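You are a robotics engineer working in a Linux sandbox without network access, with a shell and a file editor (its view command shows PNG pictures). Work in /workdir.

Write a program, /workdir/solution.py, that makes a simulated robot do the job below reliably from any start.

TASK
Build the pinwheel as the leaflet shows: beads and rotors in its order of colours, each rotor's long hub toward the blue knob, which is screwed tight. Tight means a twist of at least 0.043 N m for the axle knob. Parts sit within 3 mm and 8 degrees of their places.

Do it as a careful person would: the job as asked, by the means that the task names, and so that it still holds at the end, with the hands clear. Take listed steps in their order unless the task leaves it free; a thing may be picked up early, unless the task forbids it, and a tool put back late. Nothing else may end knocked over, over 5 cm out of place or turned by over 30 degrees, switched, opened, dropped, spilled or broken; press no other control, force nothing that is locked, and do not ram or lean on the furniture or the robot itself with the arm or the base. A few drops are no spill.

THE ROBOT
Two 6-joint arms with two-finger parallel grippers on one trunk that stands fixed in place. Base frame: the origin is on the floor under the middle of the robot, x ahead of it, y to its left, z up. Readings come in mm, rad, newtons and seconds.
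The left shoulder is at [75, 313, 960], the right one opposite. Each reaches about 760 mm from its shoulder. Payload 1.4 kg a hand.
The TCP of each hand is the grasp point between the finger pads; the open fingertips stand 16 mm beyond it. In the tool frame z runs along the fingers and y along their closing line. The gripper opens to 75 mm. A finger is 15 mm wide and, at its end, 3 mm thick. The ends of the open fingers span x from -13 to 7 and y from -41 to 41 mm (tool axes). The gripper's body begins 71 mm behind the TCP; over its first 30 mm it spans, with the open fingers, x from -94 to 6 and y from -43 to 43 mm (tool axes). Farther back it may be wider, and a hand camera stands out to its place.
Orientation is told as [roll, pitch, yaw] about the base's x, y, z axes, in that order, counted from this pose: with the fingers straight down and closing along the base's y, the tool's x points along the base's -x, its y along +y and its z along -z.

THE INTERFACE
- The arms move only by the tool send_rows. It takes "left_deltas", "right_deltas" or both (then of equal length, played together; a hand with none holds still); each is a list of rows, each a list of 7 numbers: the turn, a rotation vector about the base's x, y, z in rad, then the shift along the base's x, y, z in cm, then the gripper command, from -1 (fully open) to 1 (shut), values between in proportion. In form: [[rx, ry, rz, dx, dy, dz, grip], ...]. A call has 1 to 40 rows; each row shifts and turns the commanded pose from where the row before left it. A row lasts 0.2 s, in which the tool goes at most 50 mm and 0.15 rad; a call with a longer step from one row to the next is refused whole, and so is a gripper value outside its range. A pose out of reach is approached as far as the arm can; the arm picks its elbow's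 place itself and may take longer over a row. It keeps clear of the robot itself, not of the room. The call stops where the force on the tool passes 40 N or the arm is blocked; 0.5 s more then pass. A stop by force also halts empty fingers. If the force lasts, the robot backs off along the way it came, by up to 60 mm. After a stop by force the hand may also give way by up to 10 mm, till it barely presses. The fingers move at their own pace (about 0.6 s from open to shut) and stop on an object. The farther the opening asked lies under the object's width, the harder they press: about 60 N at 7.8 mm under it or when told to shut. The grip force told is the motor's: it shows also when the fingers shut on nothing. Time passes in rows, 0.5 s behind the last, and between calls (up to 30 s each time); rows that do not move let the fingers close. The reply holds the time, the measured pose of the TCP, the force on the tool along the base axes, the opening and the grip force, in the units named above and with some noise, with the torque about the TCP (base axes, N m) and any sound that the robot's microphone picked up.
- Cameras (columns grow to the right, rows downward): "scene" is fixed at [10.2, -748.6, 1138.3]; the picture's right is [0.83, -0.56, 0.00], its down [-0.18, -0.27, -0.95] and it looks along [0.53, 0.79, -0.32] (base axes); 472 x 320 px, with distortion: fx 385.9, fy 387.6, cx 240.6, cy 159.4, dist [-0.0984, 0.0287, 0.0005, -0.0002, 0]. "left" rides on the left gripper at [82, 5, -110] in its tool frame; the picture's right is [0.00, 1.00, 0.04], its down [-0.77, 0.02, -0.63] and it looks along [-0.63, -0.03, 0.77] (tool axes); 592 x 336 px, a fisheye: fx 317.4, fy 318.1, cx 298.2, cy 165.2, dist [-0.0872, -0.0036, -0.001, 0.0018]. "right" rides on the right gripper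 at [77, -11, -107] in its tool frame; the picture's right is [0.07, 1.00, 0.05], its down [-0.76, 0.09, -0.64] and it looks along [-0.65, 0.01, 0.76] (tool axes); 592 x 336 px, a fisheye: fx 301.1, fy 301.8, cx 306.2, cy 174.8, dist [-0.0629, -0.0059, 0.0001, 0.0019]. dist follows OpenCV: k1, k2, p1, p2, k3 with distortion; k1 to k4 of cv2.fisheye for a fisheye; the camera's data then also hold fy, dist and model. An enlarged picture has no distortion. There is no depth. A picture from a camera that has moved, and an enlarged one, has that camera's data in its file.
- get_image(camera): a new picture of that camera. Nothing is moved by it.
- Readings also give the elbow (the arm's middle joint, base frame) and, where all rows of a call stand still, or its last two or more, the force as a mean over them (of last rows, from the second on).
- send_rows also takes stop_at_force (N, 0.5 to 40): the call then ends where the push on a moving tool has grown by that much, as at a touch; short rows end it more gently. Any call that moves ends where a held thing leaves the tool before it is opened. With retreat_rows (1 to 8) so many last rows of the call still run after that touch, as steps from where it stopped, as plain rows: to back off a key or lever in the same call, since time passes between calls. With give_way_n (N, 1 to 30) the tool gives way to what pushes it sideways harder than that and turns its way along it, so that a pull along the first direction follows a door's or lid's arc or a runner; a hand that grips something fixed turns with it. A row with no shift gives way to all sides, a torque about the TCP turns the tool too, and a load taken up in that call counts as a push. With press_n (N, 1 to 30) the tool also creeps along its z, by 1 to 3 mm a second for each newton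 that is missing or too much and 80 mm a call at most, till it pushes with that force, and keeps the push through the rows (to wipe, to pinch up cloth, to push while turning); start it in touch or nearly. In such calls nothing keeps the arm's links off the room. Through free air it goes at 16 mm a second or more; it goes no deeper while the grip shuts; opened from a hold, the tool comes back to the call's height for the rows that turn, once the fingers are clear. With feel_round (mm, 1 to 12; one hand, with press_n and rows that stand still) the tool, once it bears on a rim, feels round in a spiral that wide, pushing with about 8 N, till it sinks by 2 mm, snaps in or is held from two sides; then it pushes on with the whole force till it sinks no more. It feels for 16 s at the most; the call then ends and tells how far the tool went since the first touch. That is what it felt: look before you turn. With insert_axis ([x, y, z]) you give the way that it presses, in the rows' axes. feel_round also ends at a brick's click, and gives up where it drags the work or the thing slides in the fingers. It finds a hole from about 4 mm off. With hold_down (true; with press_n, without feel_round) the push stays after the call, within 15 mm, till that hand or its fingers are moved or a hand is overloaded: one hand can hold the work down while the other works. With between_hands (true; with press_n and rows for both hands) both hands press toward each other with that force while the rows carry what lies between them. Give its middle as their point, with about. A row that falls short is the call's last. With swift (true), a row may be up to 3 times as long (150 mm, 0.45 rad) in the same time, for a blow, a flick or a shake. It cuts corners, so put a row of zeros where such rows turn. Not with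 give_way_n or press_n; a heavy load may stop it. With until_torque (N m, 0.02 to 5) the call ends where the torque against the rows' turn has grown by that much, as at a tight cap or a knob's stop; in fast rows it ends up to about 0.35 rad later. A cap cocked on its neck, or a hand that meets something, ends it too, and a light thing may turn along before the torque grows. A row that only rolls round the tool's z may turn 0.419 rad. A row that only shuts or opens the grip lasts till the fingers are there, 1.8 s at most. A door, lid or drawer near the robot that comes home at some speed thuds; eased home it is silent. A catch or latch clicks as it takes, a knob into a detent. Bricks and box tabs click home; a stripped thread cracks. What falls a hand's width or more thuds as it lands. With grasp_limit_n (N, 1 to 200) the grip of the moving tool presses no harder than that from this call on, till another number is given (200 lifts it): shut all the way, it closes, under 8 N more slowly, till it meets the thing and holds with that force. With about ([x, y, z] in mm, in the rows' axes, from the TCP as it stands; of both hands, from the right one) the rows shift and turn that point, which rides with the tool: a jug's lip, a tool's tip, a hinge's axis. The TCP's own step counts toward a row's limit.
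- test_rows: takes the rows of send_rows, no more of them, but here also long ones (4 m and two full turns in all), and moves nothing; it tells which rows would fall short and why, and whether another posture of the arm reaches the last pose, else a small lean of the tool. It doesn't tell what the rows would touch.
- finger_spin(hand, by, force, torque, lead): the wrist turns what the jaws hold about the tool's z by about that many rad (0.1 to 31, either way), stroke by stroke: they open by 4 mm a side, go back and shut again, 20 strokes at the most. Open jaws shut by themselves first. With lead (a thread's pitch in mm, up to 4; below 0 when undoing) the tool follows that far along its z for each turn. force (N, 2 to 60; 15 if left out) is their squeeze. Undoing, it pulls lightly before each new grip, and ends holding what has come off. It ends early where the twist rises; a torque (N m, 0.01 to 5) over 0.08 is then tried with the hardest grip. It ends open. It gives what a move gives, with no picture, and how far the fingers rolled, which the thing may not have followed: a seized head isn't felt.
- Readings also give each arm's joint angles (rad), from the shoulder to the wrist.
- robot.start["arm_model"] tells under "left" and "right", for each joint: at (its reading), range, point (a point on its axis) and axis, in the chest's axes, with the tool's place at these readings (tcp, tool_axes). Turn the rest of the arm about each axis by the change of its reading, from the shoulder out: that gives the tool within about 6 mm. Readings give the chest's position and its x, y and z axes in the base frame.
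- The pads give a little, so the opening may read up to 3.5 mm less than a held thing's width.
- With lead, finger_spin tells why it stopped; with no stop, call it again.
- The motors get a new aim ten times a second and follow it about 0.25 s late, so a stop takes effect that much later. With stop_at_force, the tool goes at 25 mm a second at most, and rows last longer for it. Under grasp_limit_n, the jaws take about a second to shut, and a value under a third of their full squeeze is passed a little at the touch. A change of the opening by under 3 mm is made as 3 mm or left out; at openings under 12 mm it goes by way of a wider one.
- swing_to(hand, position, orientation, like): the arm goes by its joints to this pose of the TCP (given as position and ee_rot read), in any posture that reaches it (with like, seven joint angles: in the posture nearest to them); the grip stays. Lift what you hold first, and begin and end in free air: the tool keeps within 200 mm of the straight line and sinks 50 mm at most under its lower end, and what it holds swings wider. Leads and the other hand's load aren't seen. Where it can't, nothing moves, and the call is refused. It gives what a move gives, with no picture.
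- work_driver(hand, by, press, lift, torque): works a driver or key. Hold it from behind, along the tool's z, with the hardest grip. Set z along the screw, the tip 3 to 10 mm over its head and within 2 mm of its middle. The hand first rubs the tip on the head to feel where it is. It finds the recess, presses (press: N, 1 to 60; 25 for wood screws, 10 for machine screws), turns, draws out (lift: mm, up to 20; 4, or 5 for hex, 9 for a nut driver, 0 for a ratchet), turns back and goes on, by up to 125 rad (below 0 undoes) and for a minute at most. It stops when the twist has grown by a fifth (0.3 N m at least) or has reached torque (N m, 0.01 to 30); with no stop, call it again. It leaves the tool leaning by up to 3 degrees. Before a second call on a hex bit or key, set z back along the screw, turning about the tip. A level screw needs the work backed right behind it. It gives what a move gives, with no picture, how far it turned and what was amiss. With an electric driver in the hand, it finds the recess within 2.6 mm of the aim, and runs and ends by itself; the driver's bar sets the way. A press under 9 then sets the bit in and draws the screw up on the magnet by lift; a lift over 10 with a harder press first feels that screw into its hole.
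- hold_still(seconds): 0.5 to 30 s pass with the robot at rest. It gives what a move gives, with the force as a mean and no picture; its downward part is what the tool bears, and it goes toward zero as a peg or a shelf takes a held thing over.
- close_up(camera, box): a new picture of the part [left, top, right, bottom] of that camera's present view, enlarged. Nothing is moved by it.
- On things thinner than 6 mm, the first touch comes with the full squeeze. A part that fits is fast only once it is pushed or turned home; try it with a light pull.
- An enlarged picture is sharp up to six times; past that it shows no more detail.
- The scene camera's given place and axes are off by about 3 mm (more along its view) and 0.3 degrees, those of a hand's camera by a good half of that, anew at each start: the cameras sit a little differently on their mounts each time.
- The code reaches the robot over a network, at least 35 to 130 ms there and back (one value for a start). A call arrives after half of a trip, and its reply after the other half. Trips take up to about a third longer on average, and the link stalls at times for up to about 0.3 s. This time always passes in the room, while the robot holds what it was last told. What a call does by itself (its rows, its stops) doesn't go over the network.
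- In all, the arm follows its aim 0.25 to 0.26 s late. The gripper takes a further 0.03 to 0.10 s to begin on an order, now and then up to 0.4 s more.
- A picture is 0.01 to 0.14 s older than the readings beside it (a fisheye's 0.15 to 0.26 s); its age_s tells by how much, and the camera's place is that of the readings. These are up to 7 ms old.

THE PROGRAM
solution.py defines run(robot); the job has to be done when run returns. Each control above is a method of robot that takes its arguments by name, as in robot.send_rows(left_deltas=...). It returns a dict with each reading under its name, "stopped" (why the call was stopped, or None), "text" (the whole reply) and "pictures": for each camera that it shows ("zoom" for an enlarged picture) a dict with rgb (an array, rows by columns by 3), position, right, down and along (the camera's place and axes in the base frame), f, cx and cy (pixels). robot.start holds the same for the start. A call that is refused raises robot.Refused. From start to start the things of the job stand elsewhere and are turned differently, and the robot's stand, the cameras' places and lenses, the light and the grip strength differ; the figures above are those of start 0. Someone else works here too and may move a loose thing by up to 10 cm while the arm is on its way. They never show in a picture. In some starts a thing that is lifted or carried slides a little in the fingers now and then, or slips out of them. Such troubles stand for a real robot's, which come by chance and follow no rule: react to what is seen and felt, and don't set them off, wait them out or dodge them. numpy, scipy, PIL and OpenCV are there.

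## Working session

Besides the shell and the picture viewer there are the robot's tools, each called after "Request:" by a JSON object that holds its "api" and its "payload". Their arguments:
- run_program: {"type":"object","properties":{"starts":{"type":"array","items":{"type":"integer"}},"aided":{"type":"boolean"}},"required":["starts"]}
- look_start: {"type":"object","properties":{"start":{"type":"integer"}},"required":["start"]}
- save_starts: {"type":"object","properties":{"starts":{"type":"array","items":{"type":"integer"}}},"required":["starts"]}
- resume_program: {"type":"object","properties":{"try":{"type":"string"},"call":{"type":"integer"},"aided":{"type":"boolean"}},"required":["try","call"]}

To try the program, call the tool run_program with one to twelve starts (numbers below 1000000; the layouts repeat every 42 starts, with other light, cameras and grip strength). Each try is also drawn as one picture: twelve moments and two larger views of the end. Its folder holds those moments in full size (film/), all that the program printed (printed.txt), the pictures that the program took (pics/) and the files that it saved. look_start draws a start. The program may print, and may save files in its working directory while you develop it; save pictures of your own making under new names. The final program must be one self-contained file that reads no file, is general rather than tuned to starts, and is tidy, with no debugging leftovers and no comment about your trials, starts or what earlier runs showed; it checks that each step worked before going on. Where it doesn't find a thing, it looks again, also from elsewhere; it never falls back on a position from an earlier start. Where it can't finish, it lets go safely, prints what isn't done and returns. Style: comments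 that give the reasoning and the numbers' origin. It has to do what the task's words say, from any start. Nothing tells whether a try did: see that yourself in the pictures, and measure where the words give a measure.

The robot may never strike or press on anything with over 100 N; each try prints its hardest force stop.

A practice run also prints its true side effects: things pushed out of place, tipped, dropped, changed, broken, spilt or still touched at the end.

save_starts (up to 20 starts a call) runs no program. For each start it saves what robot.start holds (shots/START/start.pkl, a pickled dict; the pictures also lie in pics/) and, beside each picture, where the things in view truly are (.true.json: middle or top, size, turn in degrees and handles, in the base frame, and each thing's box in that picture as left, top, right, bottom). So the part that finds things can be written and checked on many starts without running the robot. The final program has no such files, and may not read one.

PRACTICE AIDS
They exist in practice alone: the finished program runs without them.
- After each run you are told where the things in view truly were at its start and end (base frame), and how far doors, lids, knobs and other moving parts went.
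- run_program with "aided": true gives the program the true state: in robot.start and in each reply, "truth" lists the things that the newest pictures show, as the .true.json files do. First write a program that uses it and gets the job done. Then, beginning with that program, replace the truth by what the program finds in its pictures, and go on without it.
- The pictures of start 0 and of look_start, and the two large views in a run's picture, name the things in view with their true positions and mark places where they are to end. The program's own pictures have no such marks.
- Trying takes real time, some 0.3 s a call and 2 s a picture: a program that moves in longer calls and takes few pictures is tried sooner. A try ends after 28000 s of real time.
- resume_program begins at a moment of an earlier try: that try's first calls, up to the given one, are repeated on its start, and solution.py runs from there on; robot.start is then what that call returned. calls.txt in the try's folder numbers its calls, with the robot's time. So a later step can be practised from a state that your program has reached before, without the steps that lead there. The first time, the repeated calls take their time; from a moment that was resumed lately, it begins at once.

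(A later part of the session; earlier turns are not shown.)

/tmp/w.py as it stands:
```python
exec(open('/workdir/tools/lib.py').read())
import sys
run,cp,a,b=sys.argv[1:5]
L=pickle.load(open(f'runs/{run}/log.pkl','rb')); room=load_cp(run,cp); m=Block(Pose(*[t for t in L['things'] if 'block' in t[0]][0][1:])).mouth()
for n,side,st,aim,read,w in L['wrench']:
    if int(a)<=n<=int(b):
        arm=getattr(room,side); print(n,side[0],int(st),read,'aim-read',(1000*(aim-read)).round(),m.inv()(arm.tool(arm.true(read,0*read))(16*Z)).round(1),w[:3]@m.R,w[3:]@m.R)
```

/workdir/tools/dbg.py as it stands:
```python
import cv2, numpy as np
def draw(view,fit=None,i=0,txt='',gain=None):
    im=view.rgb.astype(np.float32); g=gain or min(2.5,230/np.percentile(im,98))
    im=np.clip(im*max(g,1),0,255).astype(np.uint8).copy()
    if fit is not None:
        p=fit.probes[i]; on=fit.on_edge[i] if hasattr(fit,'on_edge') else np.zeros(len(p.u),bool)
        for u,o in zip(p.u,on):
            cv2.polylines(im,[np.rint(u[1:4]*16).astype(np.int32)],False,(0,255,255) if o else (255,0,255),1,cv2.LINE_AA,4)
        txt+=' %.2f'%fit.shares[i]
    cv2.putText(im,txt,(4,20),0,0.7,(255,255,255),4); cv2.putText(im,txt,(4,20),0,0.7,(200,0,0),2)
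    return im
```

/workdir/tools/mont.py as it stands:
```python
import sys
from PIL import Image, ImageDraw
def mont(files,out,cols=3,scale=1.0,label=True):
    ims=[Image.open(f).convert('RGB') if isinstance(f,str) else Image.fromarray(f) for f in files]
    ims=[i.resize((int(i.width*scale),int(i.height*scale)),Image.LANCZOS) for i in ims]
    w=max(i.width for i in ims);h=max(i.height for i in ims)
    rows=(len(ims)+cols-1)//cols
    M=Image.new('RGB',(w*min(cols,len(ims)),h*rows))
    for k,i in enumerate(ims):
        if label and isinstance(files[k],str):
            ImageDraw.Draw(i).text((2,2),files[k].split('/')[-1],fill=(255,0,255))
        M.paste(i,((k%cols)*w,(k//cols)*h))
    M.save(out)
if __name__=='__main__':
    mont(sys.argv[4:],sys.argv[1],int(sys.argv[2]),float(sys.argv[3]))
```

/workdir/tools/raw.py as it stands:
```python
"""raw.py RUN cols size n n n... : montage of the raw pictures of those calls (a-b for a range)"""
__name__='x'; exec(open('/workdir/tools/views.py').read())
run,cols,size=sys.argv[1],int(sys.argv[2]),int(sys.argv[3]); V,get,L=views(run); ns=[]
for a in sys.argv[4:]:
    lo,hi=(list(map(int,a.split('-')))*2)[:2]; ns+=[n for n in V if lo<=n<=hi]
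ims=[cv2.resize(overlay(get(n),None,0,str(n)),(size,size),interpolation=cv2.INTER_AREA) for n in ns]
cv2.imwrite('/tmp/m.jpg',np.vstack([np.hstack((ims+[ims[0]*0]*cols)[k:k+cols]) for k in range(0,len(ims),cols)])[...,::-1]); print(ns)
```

View /tmp/m.jpg

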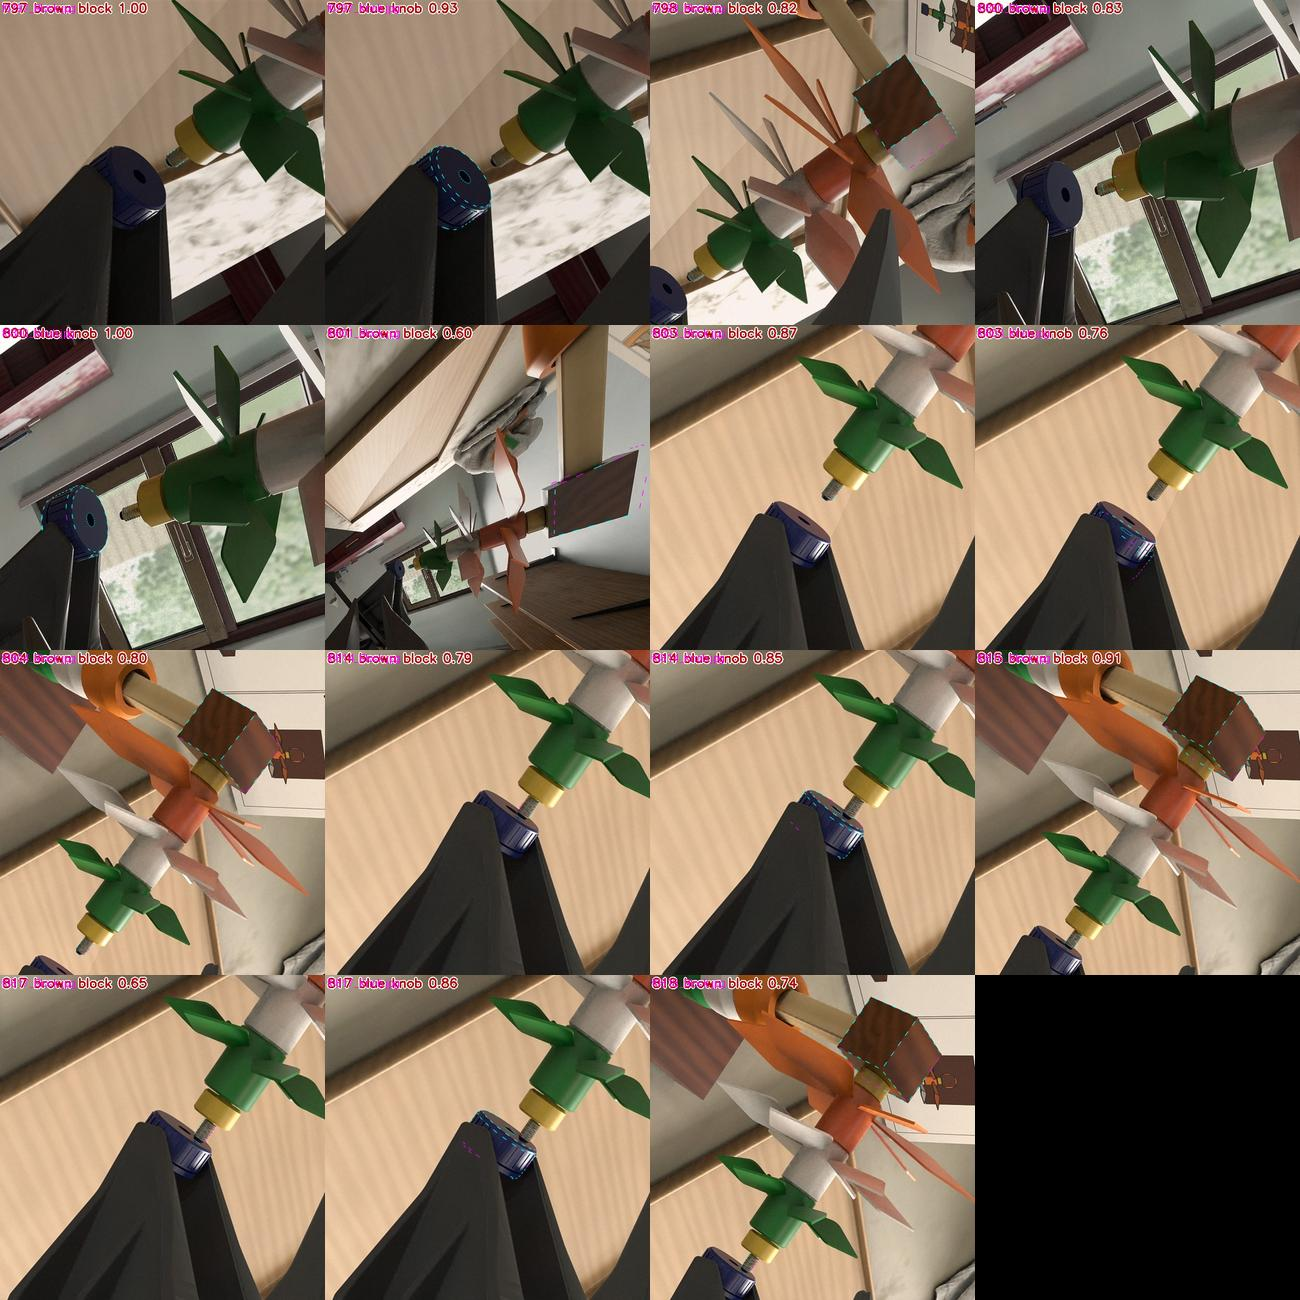

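```bash
cd /workdir && python /tmp/w.py 053_start91 s10 800 838 | cut -c1-220; cat tools/lib.py
```

```text
802 l 0 [-0.76  0.35  1.2   0.85  0.24  0.95] aim-read [ 3. -6.  9.  4.  8. -5.] [-160.9  -74.2  -29.5] [-0.11  0.31 -1.28] [0.05 0.04 0.02]
807 r 0 [ 0.38  0.18  2.46 -0.75  0.13  0.01] aim-read [ 0.  2. -5.  2.  8. -2.] [-4.4 41.   9.4] [-0.35  0.06  3.27] [-0.03 -0.01  0.05]
808 r 0 [ 0.37  0.15  2.49 -0.75  0.14  0.01] aim-read [-2. -6. -2.  2.  6.  1.] [-4.7 44.5 18. ] [ 2.47 -0.81 -4.54] [-0.03 -0.06  0.05]
809 r 0 [ 0.38  0.16  2.47 -0.75  0.13  0.01] aim-read [-7.  6. -9. -1. 15. -1.] [-6.  41.1 12.7] [-1.75  1.27  2.94] [-0.03 -0.01  0.  ]
810 r 0 [ 0.38  0.17  2.45 -0.75  0.13  0.01] aim-read [-5.  4. -4. -1. 10. -0.] [-6.6 40.7  7.8] [-1.4   1.05  3.64] [-0.03 -0.01  0.04]
811 r 0 [ 0.38  0.18  2.45 -0.75  0.13  0.01] aim-read [-6.  3. -6.  2. 14. -0.] [-6.3 40.6  5.7] [0.2  0.42 2.58] [-0.05 -0.   -0.04]
812 r 0 [ 0.38  0.19  2.44 -0.75  0.13  0.01] aim-read [ -2.   3. -12.   3.   9.  -0.] [-3.8 41.1  5.4] [-2.01  1.32  3.68] [-0.   -0.04  0.02]
813 r 0 [ 0.38  0.21  2.42 -0.75  0.13  0.01] aim-read [-3.  1. -7. -1. 10. -1.] [-4.1 39.3 -1.3] [-1.44  0.86  4.2 ] [0.02 0.02 0.05]
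816 r 0 [ 0.38  0.21  2.42 -0.75  0.13  0.01] aim-read [-5. -3. -6.  3. 13. -0.] [-3.8 38.8 -2.1] [ 0.73 -0.05 -1.66] [-0.01 -0.01  0.01]
819 r 0 [ 0.12  0.48  2.36 -1.09  0.69  0.99] aim-read [ -2.  13.  -6. -28.  12.  20.] [-7.8 40.6 -0.8] [-2.9  -0.34  1.27] [-0.02 -0.07  0.05]
820 r 0 [ 0.11  0.47  2.4  -1.12  0.7   1.  ] aim-read [ -1.  -4.   3. -16.  11.  11.] [-7.6 42.9  8.9] [ 3.26  1.46 -2.36] [ 0.04 -0.04  0.03]
823 r 0 [ 0.12  0.48  2.37 -1.1   0.69  1.  ] aim-read [ 2.  8. -4.  3. -6. 11.] [-6.6 41.3  1.7] [-2.41 -0.52  2.83] [-0.05  0.08  0.01]
825 r 0 [ 0.55  0.26  2.47 -0.9  -0.19 -0.42] aim-read [ -3.  -6.   1.   6. -13. -33.] [-4.1 35.7  0.3] [-2.84  0.29  0.32] [-0.08 -0.11 -0.23]
826 r 0 [ 0.55  0.22  2.51 -0.91 -0.19 -0.42] aim-read [ -4. -10.   3.  28. -14. -31.] [-6.2 39.  11.7] [ 3.46 -1.04 -3.07] [-0.01  0.03 -0.21]
827 r 0 [ 0.37  0.16  2.47 -0.76  0.13  0.01] aim-read [-3. -1. -3. 16. 20. 12.] [-7.5 43.8 12. ] [ 0.24 -1.07 -0.23] [ 0.02 -0.03  0.07]
828 r 0 [ 0.38  0.17  2.47 -0.76  0.13  0.01] aim-read [-0. -0. -7. 24. -3.  4.] [-5.4 42.   9.9] [-2.31 -0.11  0.02] [-0.05  0.01 -0.  ]
829 l 0 [ 0.31 -0.01  1.49  1.32 -0.03 -0.  ] aim-read [ -1.  -5.  -0.  10.  -7. -14.] [-121.8 -472.3  -24.9] [-1.08  0.19 -2.97] [ 0.03  0.05 -0.05]
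830 r 0 [ 0.06  1.    1.13  1.01 -0.35 -1.56] aim-read [  1.  16. -21.  26. -15.  -9.] [115.5 319.2  37.4] [-0.62 -0.32  5.66] [ 0.02  0.07 -0.08]
831 r 0 [ 0.07  1.08  1.17  0.89 -0.38 -1.56] aim-read [  0.  25. -21.  -3.  14.  11.] [154.6 321.3  40.2] [-9.32 -3.96  2.37] [-0.01 -0.07 -0.04]
832 r 0 [ 0.07  1.07  1.17  0.9  -0.39 -1.56] aim-read [ -3.  29. -21.  -4.  19.  13.] [152.7 320.6  39.2] [-0.05  0.32  0.63] [ 0.   -0.01 -0.  ]
833 r 0 [ 0.07  1.    1.13  1.01 -0.38 -1.56] aim-read [ 2. -6. -6. 20.  3.  1.] [109.4 320.9  36.1] [ 3.02  0.54 -0.25] [-0.03  0.    0.02]
834 r 0 [-0.3  -0.01  1.49  1.32 -0.01  0.03] aim-read [ -6.   3. -10.  18.  14.  13.] [-155.2  265.1  215.7] [-1.5   1.26 -3.06] [-0.06  0.01  0.1 ]
835 l 0 [-0.26  0.55  1.74  0.59 -0.68 -1.81] aim-read [ -5.   7.  -1. -12. -13. -23.] [  32.  -111.7   -3. ] [-1.58 -0.64 -0.21] [ 0.   -0.   -0.05]
838 l 0 [ 0.3  -0.    1.48  1.33 -0.02 -0.02] aim-read [ 5. -8.  5.  6.  5. 23.] [-124.8 -471.5  -26.7] [2.88 0.38 0.22] [-0.05  0.03  0.05]
import sys,glob,pickle,time,os,json
sys.path.insert(0,'/workdir/tools')
for _f in sorted(glob.glob('/workdir/src/*.py')): exec(compile(open(_f).read(),_f,'exec'))
from mont import mont
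from dbg import draw
np.set_printoptions(precision=2,suppress=True,linewidth=200)
class Fake:
    def __init__(s,n): s.start=pickle.load(open(f'/workdir/shots/{n}/start.pkl','rb'))
from PIL import Image
def load(run,start=None):
    d=f'/workdir/runs/{run}'; L=pickle.load(open(d+'/log.pkl','rb')); V=[]
    R=Fake(0); R.start=L['start'] if 'start' in L else Fake(int(run.split('start')[1])).start
    room=Room(R); Thing.scale=L['scale']; room.table=L['table']
    for a in room.arms:
        x=L['arms'][a.side]; a.base=Pose(*x[:2]); a.mount=Pose(*x[2:4]); a.offset=x[4]
    F=sorted([f for f in glob.glob(d+'/pics/*.png') if '/000_' not in f],key=lambda f:int(os.path.basename(f).split('_')[0]))
    if len(F)!=len(L['views']): print('pictures',len(F),'views',len(L['views']))
    for e,f in zip(L['views'],F[-len(L['views']):]):
        f=[f]
        j=json.load(open(f[0][:-3]+'json')); j['rgb']=np.array(Image.open(f[0]).convert('RGB')); v=View(j)
        v.__dict__.update(e); v.pose=Pose(e['R'],e['p']); v.arm=getattr(room,e['side']); V.append(v)
    return room,V,L
TRUTH={}
exec(open('/workdir/dev/aid.py').read().split('def gather')[0])
def scene(run):
    """room (foot only), views, true things"""
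    room,V,L=load(run); foot=Foot(Pose(*L['things'][0][1:])); room.things=[foot]
    seen={}
    for v in V:
        for t in v.truth or []: seen[(t['name'],tuple(np.round(np.array(t['centre'])/10)))]=t
    T=[]
    for t in seen.values():
        if not any(t['name']==o['name'] and norm(np.subtract(t['centre'],o['centre']))<8 for o in T): T.append(t)
    return room,V,truth_things(room,foot,T)
RUNS=['039_start0', '039_start2', '039_start7', '040_start3', '040_start6', '040_start9', '040_start10', '040_start16', '040_start17', '040_start19']
def rgb_of(c):
    g=c[...,0]-(c[...,1]-c[...,2])/3; im=np.exp(np.stack([g+c[...,1],g,g-c[...,2]],-1))-12
    return np.ascontiguousarray(np.clip(im,0,255).astype(np.uint8)[::-1,::-1])
import io,zlib
def load_cp(run,name='s0'):
    class U(pickle.Unpickler):
        def persistent_load(s,n): return None if n in('robot','big') else globals()[n]
    state,Thing.scale,n,t=U(io.BytesIO(zlib.decompress(open(f'/workdir/runs/{run}/cp_{name}.bin','rb').read()))).load(); return state[0]
def view_of(run,room,call,side):
    """the picture taken by that call (play unknown)"""
    d=f'/workdir/runs/{run}'; calls=[l for l in open(d+'/calls.txt') if l.split()[0].rstrip(':').isdigit()]
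    pics=[int(l.split()[0].rstrip(':')) for l in calls if 'close_up' in l or 'get_image' in l]
    F=sorted([f for f in glob.glob(d+'/pics/*.png') if '/000_' not in f],key=lambda f:int(os.path.basename(f).split('_')[0]))
    f=F[pics.index(call)]; j=json.load(open(f[:-3]+'json')); j['rgb']=np.array(Image.open(f).convert('RGB')); v=View(j)
    a=getattr(room,side)
    v.arm,v.slack,v.n=a,np.zeros(6),call; v.read=joints_for(a.stand.inv()@v.told@a.told_mount.inv()); a.place(v); return v
exec('def overlay'+open('/workdir/dev/hooks.py').read().split('def overlay')[1].split('def show')[0])
```

```bash
cd /workdir && cat src/f_room.py src/k_build.py
```

```text
# ---------------------------------------------------------------- keeping clear

class Room:
    """The two arms and all that is known to stand round them."""

    def __init__(self, robot):
        self.left, self.right = self.arms = Arm(robot, "left"), Arm(robot, "right")
        self.unknown = []   # space in which things may be that we don't know of
        self.table = 0.0    # its height
        self.things = []
        self.built = []     # those of the things that make up the pinwheel so far

    def other(self, arm):
        return self.left if arm is self.right else self.right

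    def holder(self):
        return next((arm for arm in self.arms if arm.held), None)

    def move_built(self, part, pose):
        """Gives a part of the pinwheel its new pose; the parts that came after it go along."""
        move, part.pose = pose @ part.pose.inv(), pose
        for thing in self.built[self.built.index(part) + 1:]:
            thing.pose = move @ thing.pose

    def frame(self):
        """The robot's own beam, mast and shoulders, as the cameras show them."""
        middle = (self.left.stand.p + self.right.stand.p) / 2
        return ([hull(middle + corners((-160, -450, -900), (102, 450, -62))), hull(middle + corners((-190, -60, -70), (-72, 60, 800)))]
                + [hull(arm.base(drum(55, -65, 80))) for arm in self.arms])

    def all(self, kind):
        return [thing for thing in self.things if isinstance(thing, kind)]

    def floor(self, points):
        """The height of the table or tray under the points."""
        return self.table + Tray.floor * np.any([tray.holds(points) for tray in self.all(Tray)], 0)

    def layer(self, height):
        """The table and all that is up to so high over it, as a solid."""
        return hull(corners((150, -2000, -50), (2000, 2000, self.table + height)))

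    def elbow_room(self, arm):
        """How far from the robot's middle its side is surely free of walls. The table reaches at
        least 580 mm to either side of the foot, and a little beyond whatever lies on it."""
        return max((arm.outward * t.pose.p[1] + (580 if isinstance(t, Foot) else 90) for t in self.things), default=600)

    def solids(self, without=()):
        walls = [hull(corners((-900, self.elbow_room(arm), 0), (2000, 2000, 2000)) * [1, arm.outward, 1]) for arm in self.arms]
        # The table is put a little low, so that fingertips right over it still count as clear.
        return self.frame() + walls + [self.layer(-7)] + [s for t in self.things if t not in without for s in t.solids()]

    def gauge(self, arm, without=(), width=None):
        """A function that tells how clear the arm is at given joints. With a width, it is for
        close work with the fingers that far apart; without, it is for travel as things are now,
        and also minds the load, the other arm and the space kept free for the unknown."""
        travel, other = width is None, self.other(arm)
        solids = Solids(self.solids((arm.held, *without)) + (self.unknown if travel else []))
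        theirs, their_radii = other.balls(other.q, other.width)
        load = outline_points(arm.held, arm.grasp) if travel and arm.held else None

        def clearance(q):
            balls, radii = arm.balls(q, arm.width if travel else width, load)
            gap = solids.distance(balls)
            if travel:
                apart = in_chunks(lambda some: (cdist(some, theirs) - their_radii).min(1), 2000, balls.reshape(-1, 3))
                gap = np.minimum(gap, apart.reshape(gap.shape))
            return (gap - radii).min(-1)
        return clearance

    def route(self, arm, goal, margin):
        """Joints to pass on the way to the goal: straight, or by postures drawn at random. Near
        ends that lie in tight places the margin is let down to what those have."""
        clearance, start = self.gauge(arm), arm.q
        ends = np.array([start, goal])
        at_ends, end_places = clearance(ends), arm.tool(ends).p
        if arm.leeway(goal) < 0 or at_ends[1] < -8:
            raise NoWay(f"the {arm.side} arm can't take that pose")

        def clear(a, b):
            a, b = np.broadcast_arrays(a, b)
            left = np.arange(len(a))
            for shares in ([0.5], [0.1, 0.25, 0.75, 0.9], np.linspace(0.01, 0.99, int(norm(b - a).max() / 0.04) + 2)):
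                if len(left):
                    q = (a[left, None] + np.reshape(shares, (-1, 1)) * (b - a)[left, None]).reshape(-1, 6)
                    need = (np.minimum(0.7 * at_ends, at_ends - 2) + 0.1 * norm(arm.tool(q).p[:, None] - end_places)).min(1)
                    left = left[(clearance(q) > np.minimum(need, 0.8 * margin)).reshape(len(left), -1).all(1)]
                    left = left if len(shares) == 1 else left[:30]
            return left

        def length(path):
            return norm(np.diff(path, axis=0)).sum()

        if len(clear([start], [goal])):
            return [goal]
        out, back = trees = [[start]], [[goal]]     # clear paths from either end
        for wide in (0.25, 0.4, 0.7, 0.3, 0.7, 0.5, 0.7):
            vias = start + np.clip(RANDOM.uniform(-0.3, 1.3, (400, 1)), 0, 1) * (goal - start)
            vias += wide * RANDOM.normal([0, -0.6, -0.4, 0, 0, 0], [0.6, 0.7, 0.7, 1, 0.7, 0.7], vias.shape)
            vias = vias[(clearance(vias) > margin) & (arm.leeway(vias) > 0.05)]
            vias = vias[np.argsort(norm(vias - start) + norm(vias - goal))]
            for tree in trees if len(vias) else ():
                tips = np.array([path[-1] for path in tree])
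                nearest = (cdist(vias, tips) + [length(path) / 2 for path in tree]).argmin(1)
                tree += [tree[nearest[i]] + [vias[i]] for i in clear(tips[nearest], vias)]
            pairs = sorted(itertools.product(out, back), key=lambda two: norm(two[0][-1] - two[1][-1]))[:900]
            pairs.sort(key=lambda two: length(two[0] + two[1][::-1]))
            for i in clear([a[-1] for a, _ in pairs], [b[-1] for _, b in pairs]):
                return pairs[i][0][1:] + pairs[i][1][::-1]
        raise NoWay(f"no clear way for the {arm.side} arm")

    def go(self, arm, goal, margin=20):
        """A joint that has been pushed to the end of its range makes the first rows fall short."""
        for _ in range(3):
            stopped = np.abs(goal - arm.q).max() > 0.03 and arm.follow(self.route(arm, goal, margin), 0.8 if arm.held else 1.0)
            if stopped != FELL_SHORT:
                break
        if stopped:
            raise Trouble(f"the {arm.side} arm was stopped: {stopped}")

    def rest(self):
        """The arm that is nearer to its rest goes first, and so makes way for the other."""
        for arm in sorted(self.arms, key=lambda arm: abs(arm.q[0] - arm.rest[0])):
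            self.go(arm, arm.rest)

    def make_way(self, arm):
        """This arm may have narrowed the gap that the other one came through."""
        other = self.other(arm)
        if self.go_to_first(other, [other.rest]) is None:
            self.go(other, other.rest, 10)

    def go_to_first(self, arm, goals, margin=20):
        """To the first of a few goals that there is a way to; tells which, or None."""
        for i, goal in enumerate(goals[:4]):
            try:
                self.go(arm, goal, margin)
                return i
            except NoWay:
                continue

    def viewpoints(self, arm, points, ways, distances, without=()):
        """Joints at which the arm's camera sees all the points from those ways and distances,
        with the indices of the ways that they belong to."""
        n, middle = len(ways), (points.min(0) + points.max(0)) / 2
        # The fingers fill the lower half of the picture, so the points go into the upper one.
        spot = unit(np.c_[RANDOM.uniform(-0.45, 0.45, n), RANDOM.uniform(-0.4, 0.05, n), np.ones(n)])
        camera = Pose(rot(ways, RANDOM.uniform(-np.pi, np.pi, n)) @ turn_onto(spot, -ways), middle + ways * distances[:, None])
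        q = arm.joints(camera @ arm.mount.inv())
        i = np.flatnonzero((arm.leeway(q) > 0.06) & (q[:, 2] > 55 * DEG))
        i = i[arm.sees(camera[i].inv()(points), 12).all(1)]
        other = self.other(arm)
        i = i[~Solids(self.solids(without) + other.screens(other.pose)).hide(camera.p[i, None], points).any(1)]
        return q[i], i

    def look_from(self, arm, points, way, cone, distance, without=(), margin=20):
        """Takes the camera to where it sees the points from about this way and distance, if it can.
        It strays by up to three times the cone's angle, and goes farther off, where it has to."""
        n = 8000
        stray, farther = 3 * RANDOM.uniform(size=n) ** 1.5, RANDOM.uniform(size=n) ** 2
        ways = turned(rot(unit(np.cross(way, RANDOM.normal(size=(n, 3)))), cone * stray), unit(way))
        q, i = self.viewpoints(arm, points, ways, distance * (1 + 1.5 * farther), without)
        q = q[np.argsort(0.6 * norm(q - arm.q) + stray[i] ** 2 + 3 * farther[i])[:600]]
        return len(q) > 0 and self.go_to_first(arm, q[self.gauge(arm)(q) > margin], margin) is not None

    def picture(self, arm, around=None, without=(), margin=6):
        view, other = arm.picture(around, margin), self.other(arm)
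        view.screens += other.screens(other.pose) + [s for t in self.things if t not in without for s in t.solids()]
        return view


def outline_points(thing, pose):
    """A thing's corners, and points between them on its long sides."""
    points = thing.points(Pose())
    middle = points.mean(0)
    shares = np.linspace(1, 0, int(norm(points - middle).max() / 15) + 1, endpoint=False)
    return pose(np.vstack([middle + share * (points - middle) for share in shares]))


# ---------------------------------------------------------------- the job

# How deep each part goes, at scale 1, as measured on the built pinwheel.
STICK_DEPTH, BLOCK_DEPTH, KNOB_DEPTH = 23.7, 18.0, 9.4


def places_on(host, thing, spins, depth):
    """The poses that the hand must be able to give a part: before the mouth, and well on."""
    mouth, shares = host.mouth(), np.linspace(0, 1, 4)
    places = along(mouth @ spins, mouth.z, [25, *-shares * min(depth, 80 if mouth.z[2] > 0.9 else 45)])
    return places @ Pose(rot(Z, -np.r_[0, np.linspace(*thing.stroke, 4)][:, None]))


def choice_at(room, host, thing, spins, depth):
    """An arm suits the worse the fewer places the other one has to watch from."""
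    there = Choice(room, thing, places_on(host, thing, spins, depth))
    for cost, arm in zip(there.cost, room.arms):
        cost += 150 / (1 + len(sightlines(room, room.other(arm), host.mouth(), thing.sights, [thing, host])[0]))
    return there


def axle_spin(room, block, stick):
    """The block fits the square stick in four ways. This is the one that suits the arms best."""
    lying, costs = block.pose, []
    for k in range(4):
        trips = [(Choice.lying(room, block, lying), choice_at(room, stick, block, stick.spins()[[k]], BLOCK_DEPTH))]
        block.pose = stick.mouth().shifted(-BLOCK_DEPTH * Z) @ stick.spins()[k]
        trips += [(Choice.lying(room, part, part.pose), choice_at(room, block, part, part.spins(), part.height + 15))
                  for part in room.all((Spacer, Rotor, Knob))]
        block.pose = lying
        costs.append(sum(min(a.to(b), a.cost.min() + b.cost.min() + DETOUR, 100) for a, b in trips))
    return stick.spins()[[np.argmin(costs)]]


def set_down(room, arm):
    """Puts what the arm holds on a free spot, as it lies there by itself."""
    thing, other, best = arm.held, room.other(arm), (np.inf, None)
    room.go_to_first(other, [other.rest])
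    for spot, drawback in free_spots(room, thing):
        poses = thing.alike(spot)
        cost = drawback + strain(room, arm, thing, arm.grasp.inv()[None], along(poses, Z, [0, HOVER]))[0]
        best = min(best, (cost.min(), poses[cost.argmin()]), key=lambda pair: pair[0])
    if not np.isfinite(best[0]):
        raise NoWay(f"no place to put the {thing} down")
    put(room, arm, best[1])


def join(room, thing, host, depth):
    spins = axle_spin(room, thing, host) if isinstance(thing, Block) else thing.spins()
    arm = fetch(room, thing, choice_at(room, host, thing, spins, depth))
    cost = strain(room, arm, thing, arm.grasp.inv()[None], places_on(host, thing, spins, depth))
    if not np.isfinite(cost.min()):
        raise NoWay(f"the {thing} can't be fitted in the grip that it is in")
    kind = Screwing if isinstance(thing, Knob) else Threading if isinstance(thing, Turned) else Seating
    if not kind(room, arm, host, spins[cost.argmin()]).complete(depth):
        raise Trouble(f"the {thing} isn't home")


def mount(room, thing, host, depth):
    """Fetches a part and joins it to its host, starting afresh when something goes amiss."""
    for _ in range(8):
        try:
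            return join(room, thing, host, depth * Thing.scale)
        except Trouble as trouble:
            holder = room.holder()
            if not holder and not isinstance(trouble, (Lost, NoWay)):
                raise
            print(f"{trouble}; starting that step afresh")
            if holder:
                set_down(room, holder)
                follow_foot(room)
            else:
                find_again(room, thing)
    raise Trouble(f"the {thing} couldn't be fitted")


def steps(room):
    """Each part in the leaflet's order, with its host and its depth."""
    bead_colours, rotor_colours = read_leaflet(room)
    foot, stick, block, knob = (room.all(kind)[0] for kind in (Foot, Stick, Block, Knob))
    beads = sorted(room.all(Bead), key=lambda bead: bead_colours.index(bead.colour))
    rotors = sorted(room.all(Rotor), key=lambda rotor: rotor_colours.index(rotor.colour))
    first, last = room.all(Spacer)
    yield stick, foot, STICK_DEPTH
    for i, bead in enumerate(beads):
        yield bead, stick, Stick.height - STICK_DEPTH - i * Bead.height
    yield block, stick, BLOCK_DEPTH
    depth = Block.shaft
    for thing in first, *rotors, last:
        yield thing, block, depth
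        depth -= thing.height
    yield knob, block, KNOB_DEPTH


def build(room):
    try:
        calibrate(room)
    except Trouble as trouble:  # someone may have moved the foot meanwhile
        print(f"{trouble}; calibrating afresh")
        calibrate(room)
    survey(room)
    for thing, host, depth in steps(room):
        mount(room, thing, host, depth)
        room.built.append(thing)


def run(robot):
    room = Room(robot)
    try:
        build(room)
        print("The pinwheel is built and its knob is tight.")
    except Exception as trouble:    # whatever it is, the hands still have to come clear
        fitted = ", ".join(str(thing) for thing in room.built[1:]) or "nothing"
        print(f"The pinwheel isn't finished: {trouble}. Fitted so far: {fitted}; all other parts are still to be fitted.")
    try:
        if room.holder():
            set_down(room, room.holder())
        room.rest()
    except (Trouble, robot.Refused) as trouble:
        print(f"The hands couldn't be taken clear: {trouble}.")
```

```bash
cd /workdir && cat src/e_arm.py
```

```text
# ---------------------------------------------------------------- an arm
# Link lengths and joint ranges are those of robot.start["arm_model"]. The joints here are the
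# turn of the base, three pitches, and the wrist's swing and roll, counted alike for both arms.

LOW = np.array([-2.5, -1.535, 0.3, -1.535, -1.535, -2.059])
HIGH = np.array([2.5, 2.059, 3.054, 1.535, 1.535, 2.059])
SHOULDER, UPPER_ARM, FOREARM, KNUCKLE = (20, 0, 40.9), (0, 0, 264), (245, 0, 60), (74, 0, 0)
TOOL = Pose(rot(Y, np.pi / 2), (166.2, 0, -44.1))   # in the frame of the roll joint

# Measured with the cameras, per joint: how far a link bends under its load (rad per N m), the
# play of the gears, and how far friction keeps the motor behind its aim (rad).
SAG = np.array([0, 0.55, 1.1, 4.5, 14, 0]) / 1000
PLAY = np.array([2.6, 1, 0, 0.7, 1.3, 1]) / 1000
LAG = np.array([0.7, 3.5, 3.5, 14, 11, 11]) / 1000
STIFFNESS = np.array([400, 350, 500, 10.5, 10.5, 10.5])     # N m per rad between aim and motor, from the force readings

# The finger on the +y side, from its pad outwards, as measured with the other hand's camera.
FINGER = np.array([(6.5, 0, 16), (-6, 0, 16), (6.5, 3, 16), (-6, 3, 16), (6.5, 22, -49), (6.5, 0, -66), (6.5, 22, -66),
                   (-75, 0, -52), (-75, 22, -52), (-92, 0, -66), (-92, 22, -66)])

FELL_SHORT = "it fell short"


def links(q):
    """Frames of the upper arm, forearm, knuckle and tool, from the arm's base."""
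    q = np.asarray(q, float)
    upper = Pose(rot(Z, q[..., 0])) @ Pose(rot(Y, q[..., 1]), SHOULDER)
    fore = upper @ Pose(rot(Y, q[..., 2] - np.pi / 2), UPPER_ARM)
    knuckle = fore @ Pose(rot(Y, q[..., 3]), FOREARM)
    return upper, fore, knuckle, knuckle @ Pose(rot(Z, q[..., 4]) @ rot(X, q[..., 5]), KNUCKLE) @ TOOL


def joints_for(tool):
    """The inverse of links, with the elbow up; out of reach, the elbow comes out straight."""
    wrist = tool @ TOOL.inv()
    yaw = heading(wrist.p)
    wrist = Pose(rot(Z, -yaw)) @ wrist
    pitch = np.arctan2(-wrist.x[..., 2], wrist.x[..., 0])
    r = wrist.p[..., 0] - SHOULDER[0] - KNUCKLE[0] * np.cos(pitch)
    z = wrist.p[..., 2] - SHOULDER[2] + KNUCKLE[0] * np.sin(pitch)
    a, b = norm(UPPER_ARM), norm(FOREARM)
    bend = np.arccos(np.clip((r * r + z * z - a * a - b * b) / (2 * a * b), -1, 1))
    shoulder = np.arctan2(r, z) - np.arctan2(b * np.sin(bend), a + b * np.cos(bend))
    elbow = bend + np.arctan2(FOREARM[2], FOREARM[0])
    return np.stack([yaw, shoulder, elbow, wrap(pitch - shoulder - elbow + np.pi / 2),
                     np.arcsin(np.clip(wrist.x[..., 1], -1, 1)), np.arctan2(-wrist.z[..., 1], wrist.y[..., 1])], -1)


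def sag(q):
    """How far the arm's own weight bends each joint; masses (kg) are estimates for such an arm."""
    upper, fore, knuckle, tool = links(q)
    wrist = knuckle(KNUCKLE)
    masses = (1.47, (upper.p + fore.p) / 2), (0.98, (fore.p + knuckle.p) / 2), (0.87, knuckle((64, 0, 0))), \
        (0.6, tool((-44, 0, -85)))
    axes = (upper.p, upper.y), (fore.p, upper.y), (knuckle.p, upper.y), (wrist, knuckle.z)
    load = np.zeros(np.shape(q))
    for j, (point, axis) in enumerate(axes):
        load[..., j + 1] = sum(dot(np.cross(at - point, -9.81e-3 * mass * Z), axis) for mass, at in masses[j:])
    return SAG * load


def rod(a, b, radius, n):
    return np.c_[np.linspace(a, b, n), np.linspace(*np.broadcast_to(radius, 2), n)]


class Arm:
    """One arm. Poses and joints are true ones, as far as the calibration knows them, unless
    they are called read or aimed: those are in the robot's own, uncorrected terms."""

    def __init__(self, robot, side):
        start, model = robot.start, robot.start["arm_model"][side]
        chest = Pose(np.transpose(start["chest axes"]), start["chest position"])
        self.robot, self.side = robot, side
        self.stand = Pose(p=chest(model["point"][0]))
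        self.outward = np.sign(self.stand.p[1])
        self.rest = np.array([0, 0, 1.5, 1.3, 0, 0])    # hand high over the table's edge
        self.lens = View(start["pictures"][side])
        tool = chest @ Pose(rot(rotvec(np.transpose(model["tool_axes"]))), model["tcp"])
        self.told_mount = tool.inv() @ self.lens.told
        self.read = self.aim = joints_for(self.stand.inv() @ tool)
        self.slack = np.zeros(6)    # on which side of its play each gear lies, -1 to 1
        self.bias = np.zeros(6)     # what the motors lack on top of LAG
        self.load = np.zeros(6)     # the joints' torques in a push, N m
        self.opening = self.width = start[side + "_gripper_width"]
        self.held = self.grasp = None   # the thing in the fingers, and its pose in the tool's frame
        self.set_errors(np.zeros(17))

    def set_errors(self, errors):
        self.base = self.stand.nudged(errors[:6])
        self.mount = self.told_mount.nudged(errors[6:12])
        self.offset = np.r_[0, errors[12:]]

    def true(self, read, slack):
        return read + self.offset + sag(read) - PLAY * slack

    def tool(self, q):
        return self.base @ links(q)[3]

    def joints(self, tool):
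        return joints_for(self.base.inv() @ tool)

    def levers(self, q, point):
        """How a point of the tool's frame moves with each joint, mm per rad."""
        moved = self.tool(q + 1e-4 * np.eye(7, 6, -1))(point)
        return (moved[1:] - moved[0]) / 1e-4

    def leeway(self, q):
        """How far the joint nearest to an end of its range is from it."""
        return np.minimum(q - self.offset - LOW, HIGH - q + self.offset).min(-1)

    q = property(lambda self: self.true(self.read, self.slack) - SAG * self.load)
    pose = property(lambda self: self.tool(self.q))

    # ------------------------------------------------------------ its body

    def balls(self, q, width, load=None):
        """Balls (x, y, z, radius) that cover the arm; load is points that ride with the tool."""
        upper, fore, knuckle, tool = (self.base @ link for link in links(q))
        finger = np.vstack([rod((4.5, 1.7, 14), (-5, 1.7, 14), 2, 4), rod((3.5, 2.7, 7), (-10, 2.7, 7), 3, 4),
                            rod((2, 4.5, -3), (-17, 4.5, -3), 5, 3), rod((0, 7, -18), (-29, 7, -18), 8, 3),
                            rod((-2, 11, -36), (-44, 11, -36), 12, 3), rod((-4, 14, -60), (-82, 14, -60), 15, 5)])
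        finger[:, 1] += width / 2
        plate = np.c_[corners((-76, -36, -80), (-12, 36, -80))[::2], np.full(4, 22)]
        plate = np.vstack([plate, rod((-80, 0, -80), (-8, 0, -80), 17, 2)])
        hand = np.vstack([finger, finger * [1, -1, 1, 1], plate, rod((-44, 0, -102), (-44, 0, -170), (42, 36), 3),
                          rod((0, 0, -118), self.mount.p - 8 * self.mount.z, (12, 20), 5)]
                         + ([] if load is None else [np.c_[load, np.zeros(len(load))]]))
        parts = ((tool, hand), (knuckle, np.array([(0, 0, 0, 48), (40, 0, 45, 38), (74, 0, 60, 42)])),
                 (fore, np.vstack([(0, 0, 0, 55), rod((50, 0, 58), (200, 0, 60), 40, 4)])),
                 (upper, rod((0, 0, 150), (0, 0, 210), 45, 2)))
        return np.concatenate([frame(b[:, :3]) for frame, b in parts], -2), np.concatenate([b[:, 3] for _, b in parts])

    def screens(self, tool):
        """The fingers and the hand, as solids that block a view."""
        finger = FINGER + Y * self.width / 2
        bodies = finger, finger * [1, -1, 1], corners((-94, -45, -85), (6, 45, -66)), drum(30, -190, -85) - 44 * X
        return [hull(tool(body)) for body in bodies]

    # ------------------------------------------------------------ moving

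    def take(self, reply):
        tool = Pose(Rotation.from_euler("xyz", reply[self.side + "_ee_rot"]).as_matrix() @ rot(Y, np.pi),
                    reply[self.side + "_position"])
        read = joints_for(self.stand.inv() @ tool)
        self.slack = np.clip(self.slack + (read - self.read) / 0.004, -1, 1)
        self.read, self.width = read, reply[self.side + "_gripper_width"]
        self.moment, self.posture = np.array(reply[self.side + "_moment"]), list(reply[self.side + "_joint angles"])
        if self.held:
            self.held.pose = self.pose @ self.grasp

    def free_joints(self):
        """Rows don't move an arm that has been pushed past the end of a joint's range; a swing does."""
        self.aim = np.clip(self.aim, LOW + 0.01, HIGH - 0.01)
        tool = self.stand @ links(self.aim)[3]
        angles = Rotation.from_matrix(tool.R @ rot(Y, np.pi)).as_euler("xyz")
        self.take(self.robot.swing_to(hand=self.side, position=tool.p.tolist(), orientation=angles.tolist(), like=self.posture))

    def send(self, aims, **options):
        """One row for each set of aimed joints. Tells why the robot stopped, if it did."""
        if np.maximum(LOW - self.aim, self.aim - HIGH).max() > 0.01:
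            self.free_joints()
        poses = links(np.vstack([self.aim, np.clip(aims, LOW, HIGH)]))[3]
        poses.p = poses.p.round(1)  # the robot rounds each shift so, and the errors would add up
        steps = poses[:-1].step_to(poses[1:])
        rows = np.c_[steps[:, 3:], steps[:, :3] / 10, np.full(len(steps), np.clip(1 - self.opening / 37.5, -1, 1))]
        for i in range(0, len(rows), 40):
            reply = self.robot.send_rows(**{self.side + "_deltas": rows[i:i + 40].tolist()}, **options)
            self.take(reply)
            stopped = reply["stopped"] or (FELL_SHORT if "out of reach" in reply["text"] else None)
            # After either the robot aims at where it is.
            self.aim = self.read if stopped else np.clip(aims[:i + 40][-1], LOW, HIGH)
            if self.held and self.width < self.held.width - 7:
                thing, self.held = self.held, None
                raise Lost(f"the {thing} slipped out of the fingers")
            if stopped:
                return stopped

    def follow(self, path, pace=1.0, free=True, **options):
        """Along a path of joints, eased in and out, at that share of the top speed. Each motor is
        aimed ahead by its friction; free moves tell how well that worked."""
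        path = np.vstack([self.q, path])
        path = np.vstack([np.linspace(a, b, 12, endpoint=False) for a, b in zip(path, path[1:])] + [path[-1]])
        tool = links(path)[3]
        steps = tool[:-1].step_to(tool[1:])
        rows = np.max([norm(steps[:, :3]) / 36, norm(steps[:, 3:]) / 0.1, np.abs(np.diff(path, axis=0)).max(1) / 0.1], 0)
        time = np.r_[0, np.cumsum(rows + 1e-9)] / pace
        speed = np.r_[0.3, 0.7, np.ones(int(time[-1]) - 1), 0.7, 0.3] if time[-1] > 2 else np.ones(int(time[-1]) + 1)
        at = np.r_[0, np.cumsum(speed)] / speed.sum() * time[-1]
        path = np.transpose([np.interp(at, time, joint) for joint in path.T])
        wanted = path - self.offset - sag(path - self.offset)
        aims, way, slack = [], np.zeros(6), self.slack
        for before, after in zip(wanted, wanted[1:]):
            way = np.clip(way + (after - before) / 0.002, -1, 1)
            slack = np.clip(slack + (after - before) / (0.004 - PLAY), -1, 1)
            aims.append(after + PLAY * slack + LAG * way + self.bias)
        self.load = np.zeros(6)
        stopped = self.send(self.eased(aims), **options)
        if free and not stopped:
            self.bias += 0.3 * np.clip(wanted[-1] + PLAY * slack - self.read, -0.02, 0.02)
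        return stopped

    def eased(self, aims):
        """After a hard push the aim lies far from the arm; this leads back to it in short rows."""
        n = int(np.abs(aims[0] - self.aim).sum() / 0.08)
        return np.vstack([np.linspace(self.aim, aims[0], n + 2)[1:-1], aims])

    def slide(self, tool, pace=0.3, free=True, **options):
        """In a straight line to this pose."""
        pose = self.pose
        return self.follow(self.joints(pose.stepped(np.outer(np.arange(1, 7) / 6, pose.step_to(tool)))), pace, free, **options)

    def nudge(self, point, to, pace=0.2, free=True, **options):
        """Takes a point of the tool's frame to a place by the three big joints alone: the wrist's
        joints stick and slip, so they are best left standing in fine work."""
        q = self.q
        for _ in range(3):
            q[:3] += np.linalg.solve(self.levers(q, point)[:3].T, to - self.tool(q)(point))
        return self.follow(q, pace, free, **options)

    def creep(self, point, shifts):
        """Like nudge, but by a row for each shift from the present aim, so that the friction stays
        taken up as it is."""
        steps = np.linalg.solve(self.levers(self.q, point)[:3].T, shifts.T).T
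        return self.send(self.aim + np.c_[steps, 0 * steps])

    def settle(self, tool, point=(0, 0, 0), within=1.0, turn=1.2 * DEG):
        for _ in range(6):
            if norm(self.pose.step_to(tool)[3:]) > turn:
                self.slide(tool)
                turn *= 1.3
            elif norm(self.pose(point) - tool(point)) > within:
                self.nudge(point, tool(point))
            else:
                break

    def lean(self, tool, point, force):
        """Aims each motor beyond this pose by what it takes to put that force on the point. Just
        aiming deeper would fold the soft wrist instead."""
        q = self.joints(tool)
        self.load = self.levers(q, point) @ force / 1000
        bend = self.load / STIFFNESS
        aim = q - (self.q - self.read) + bend + LAG * np.tanh(bend / LAG) + self.bias
        return self.send(np.linspace(self.aim, aim, int(np.abs(aim - self.aim).sum() / 0.04) + 3)[1:])

    def grip(self, opening, **options):
        self.opening = opening
        self.send([self.aim], **options)

    # ------------------------------------------------------------ its camera

    def sees(self, points, margin):
        """Which of these points, in its camera's axes, are in the picture and not behind its own fingers."""
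        inside = self.lens.inside(self.lens.project(points, Pose()), margin)
        return inside & ~Solids(self.screens(self.mount.inv())).hide(np.zeros(3), points)

    def picture(self, around=None, margin=6):
        """The whole view, or a close-up that takes in the given points."""
        time.sleep(0.4)     # pictures are up to 0.26 s old, and must show the arm at rest
        if around is None:
            view = View(self.robot.get_image(camera=self.side)["pictures"][self.side])
        else:
            u = self.lens.project(around, self.pose @ self.mount)
            # Close-ups are square, and six times is as sharp as they get.
            half = np.clip(np.ptp(u, axis=0).max() / 2 + margin, self.lens.size[0] / 12, self.lens.size[1] / 2)
            middle = np.clip((u.min(0) + u.max(0)) / 2, half, self.lens.size - half)
            box = np.rint(np.r_[middle - half, middle + half]).astype(int).tolist()
            view = View(self.robot.close_up(camera=self.side, box=box)["pictures"]["zoom"])
        view.arm, view.slack = self, self.slack
        view.read = joints_for(self.stand.inv() @ view.told @ self.told_mount.inv())
        self.place(view)
        return view

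    def place(self, view):
        tool = self.tool(self.true(view.read, view.slack))
        view.pose, view.screens = tool @ self.mount, self.screens(tool)
```

```bash
cd /workdir && python tools/raw.py 053_start91 4 330 805 806 821 822 836 837 && ls runs/053_start91/film
```

```text
[805, 806, 821, 822, 836, 837]
00_0s.png
01_56s.png
02_141s.png
03_238s.png
04_374s.png
05_582s.png
06_892s.png
07_1105s.png
08_1367s.png
09_1690s.png
10_2316s.png
11_2616s.png
```

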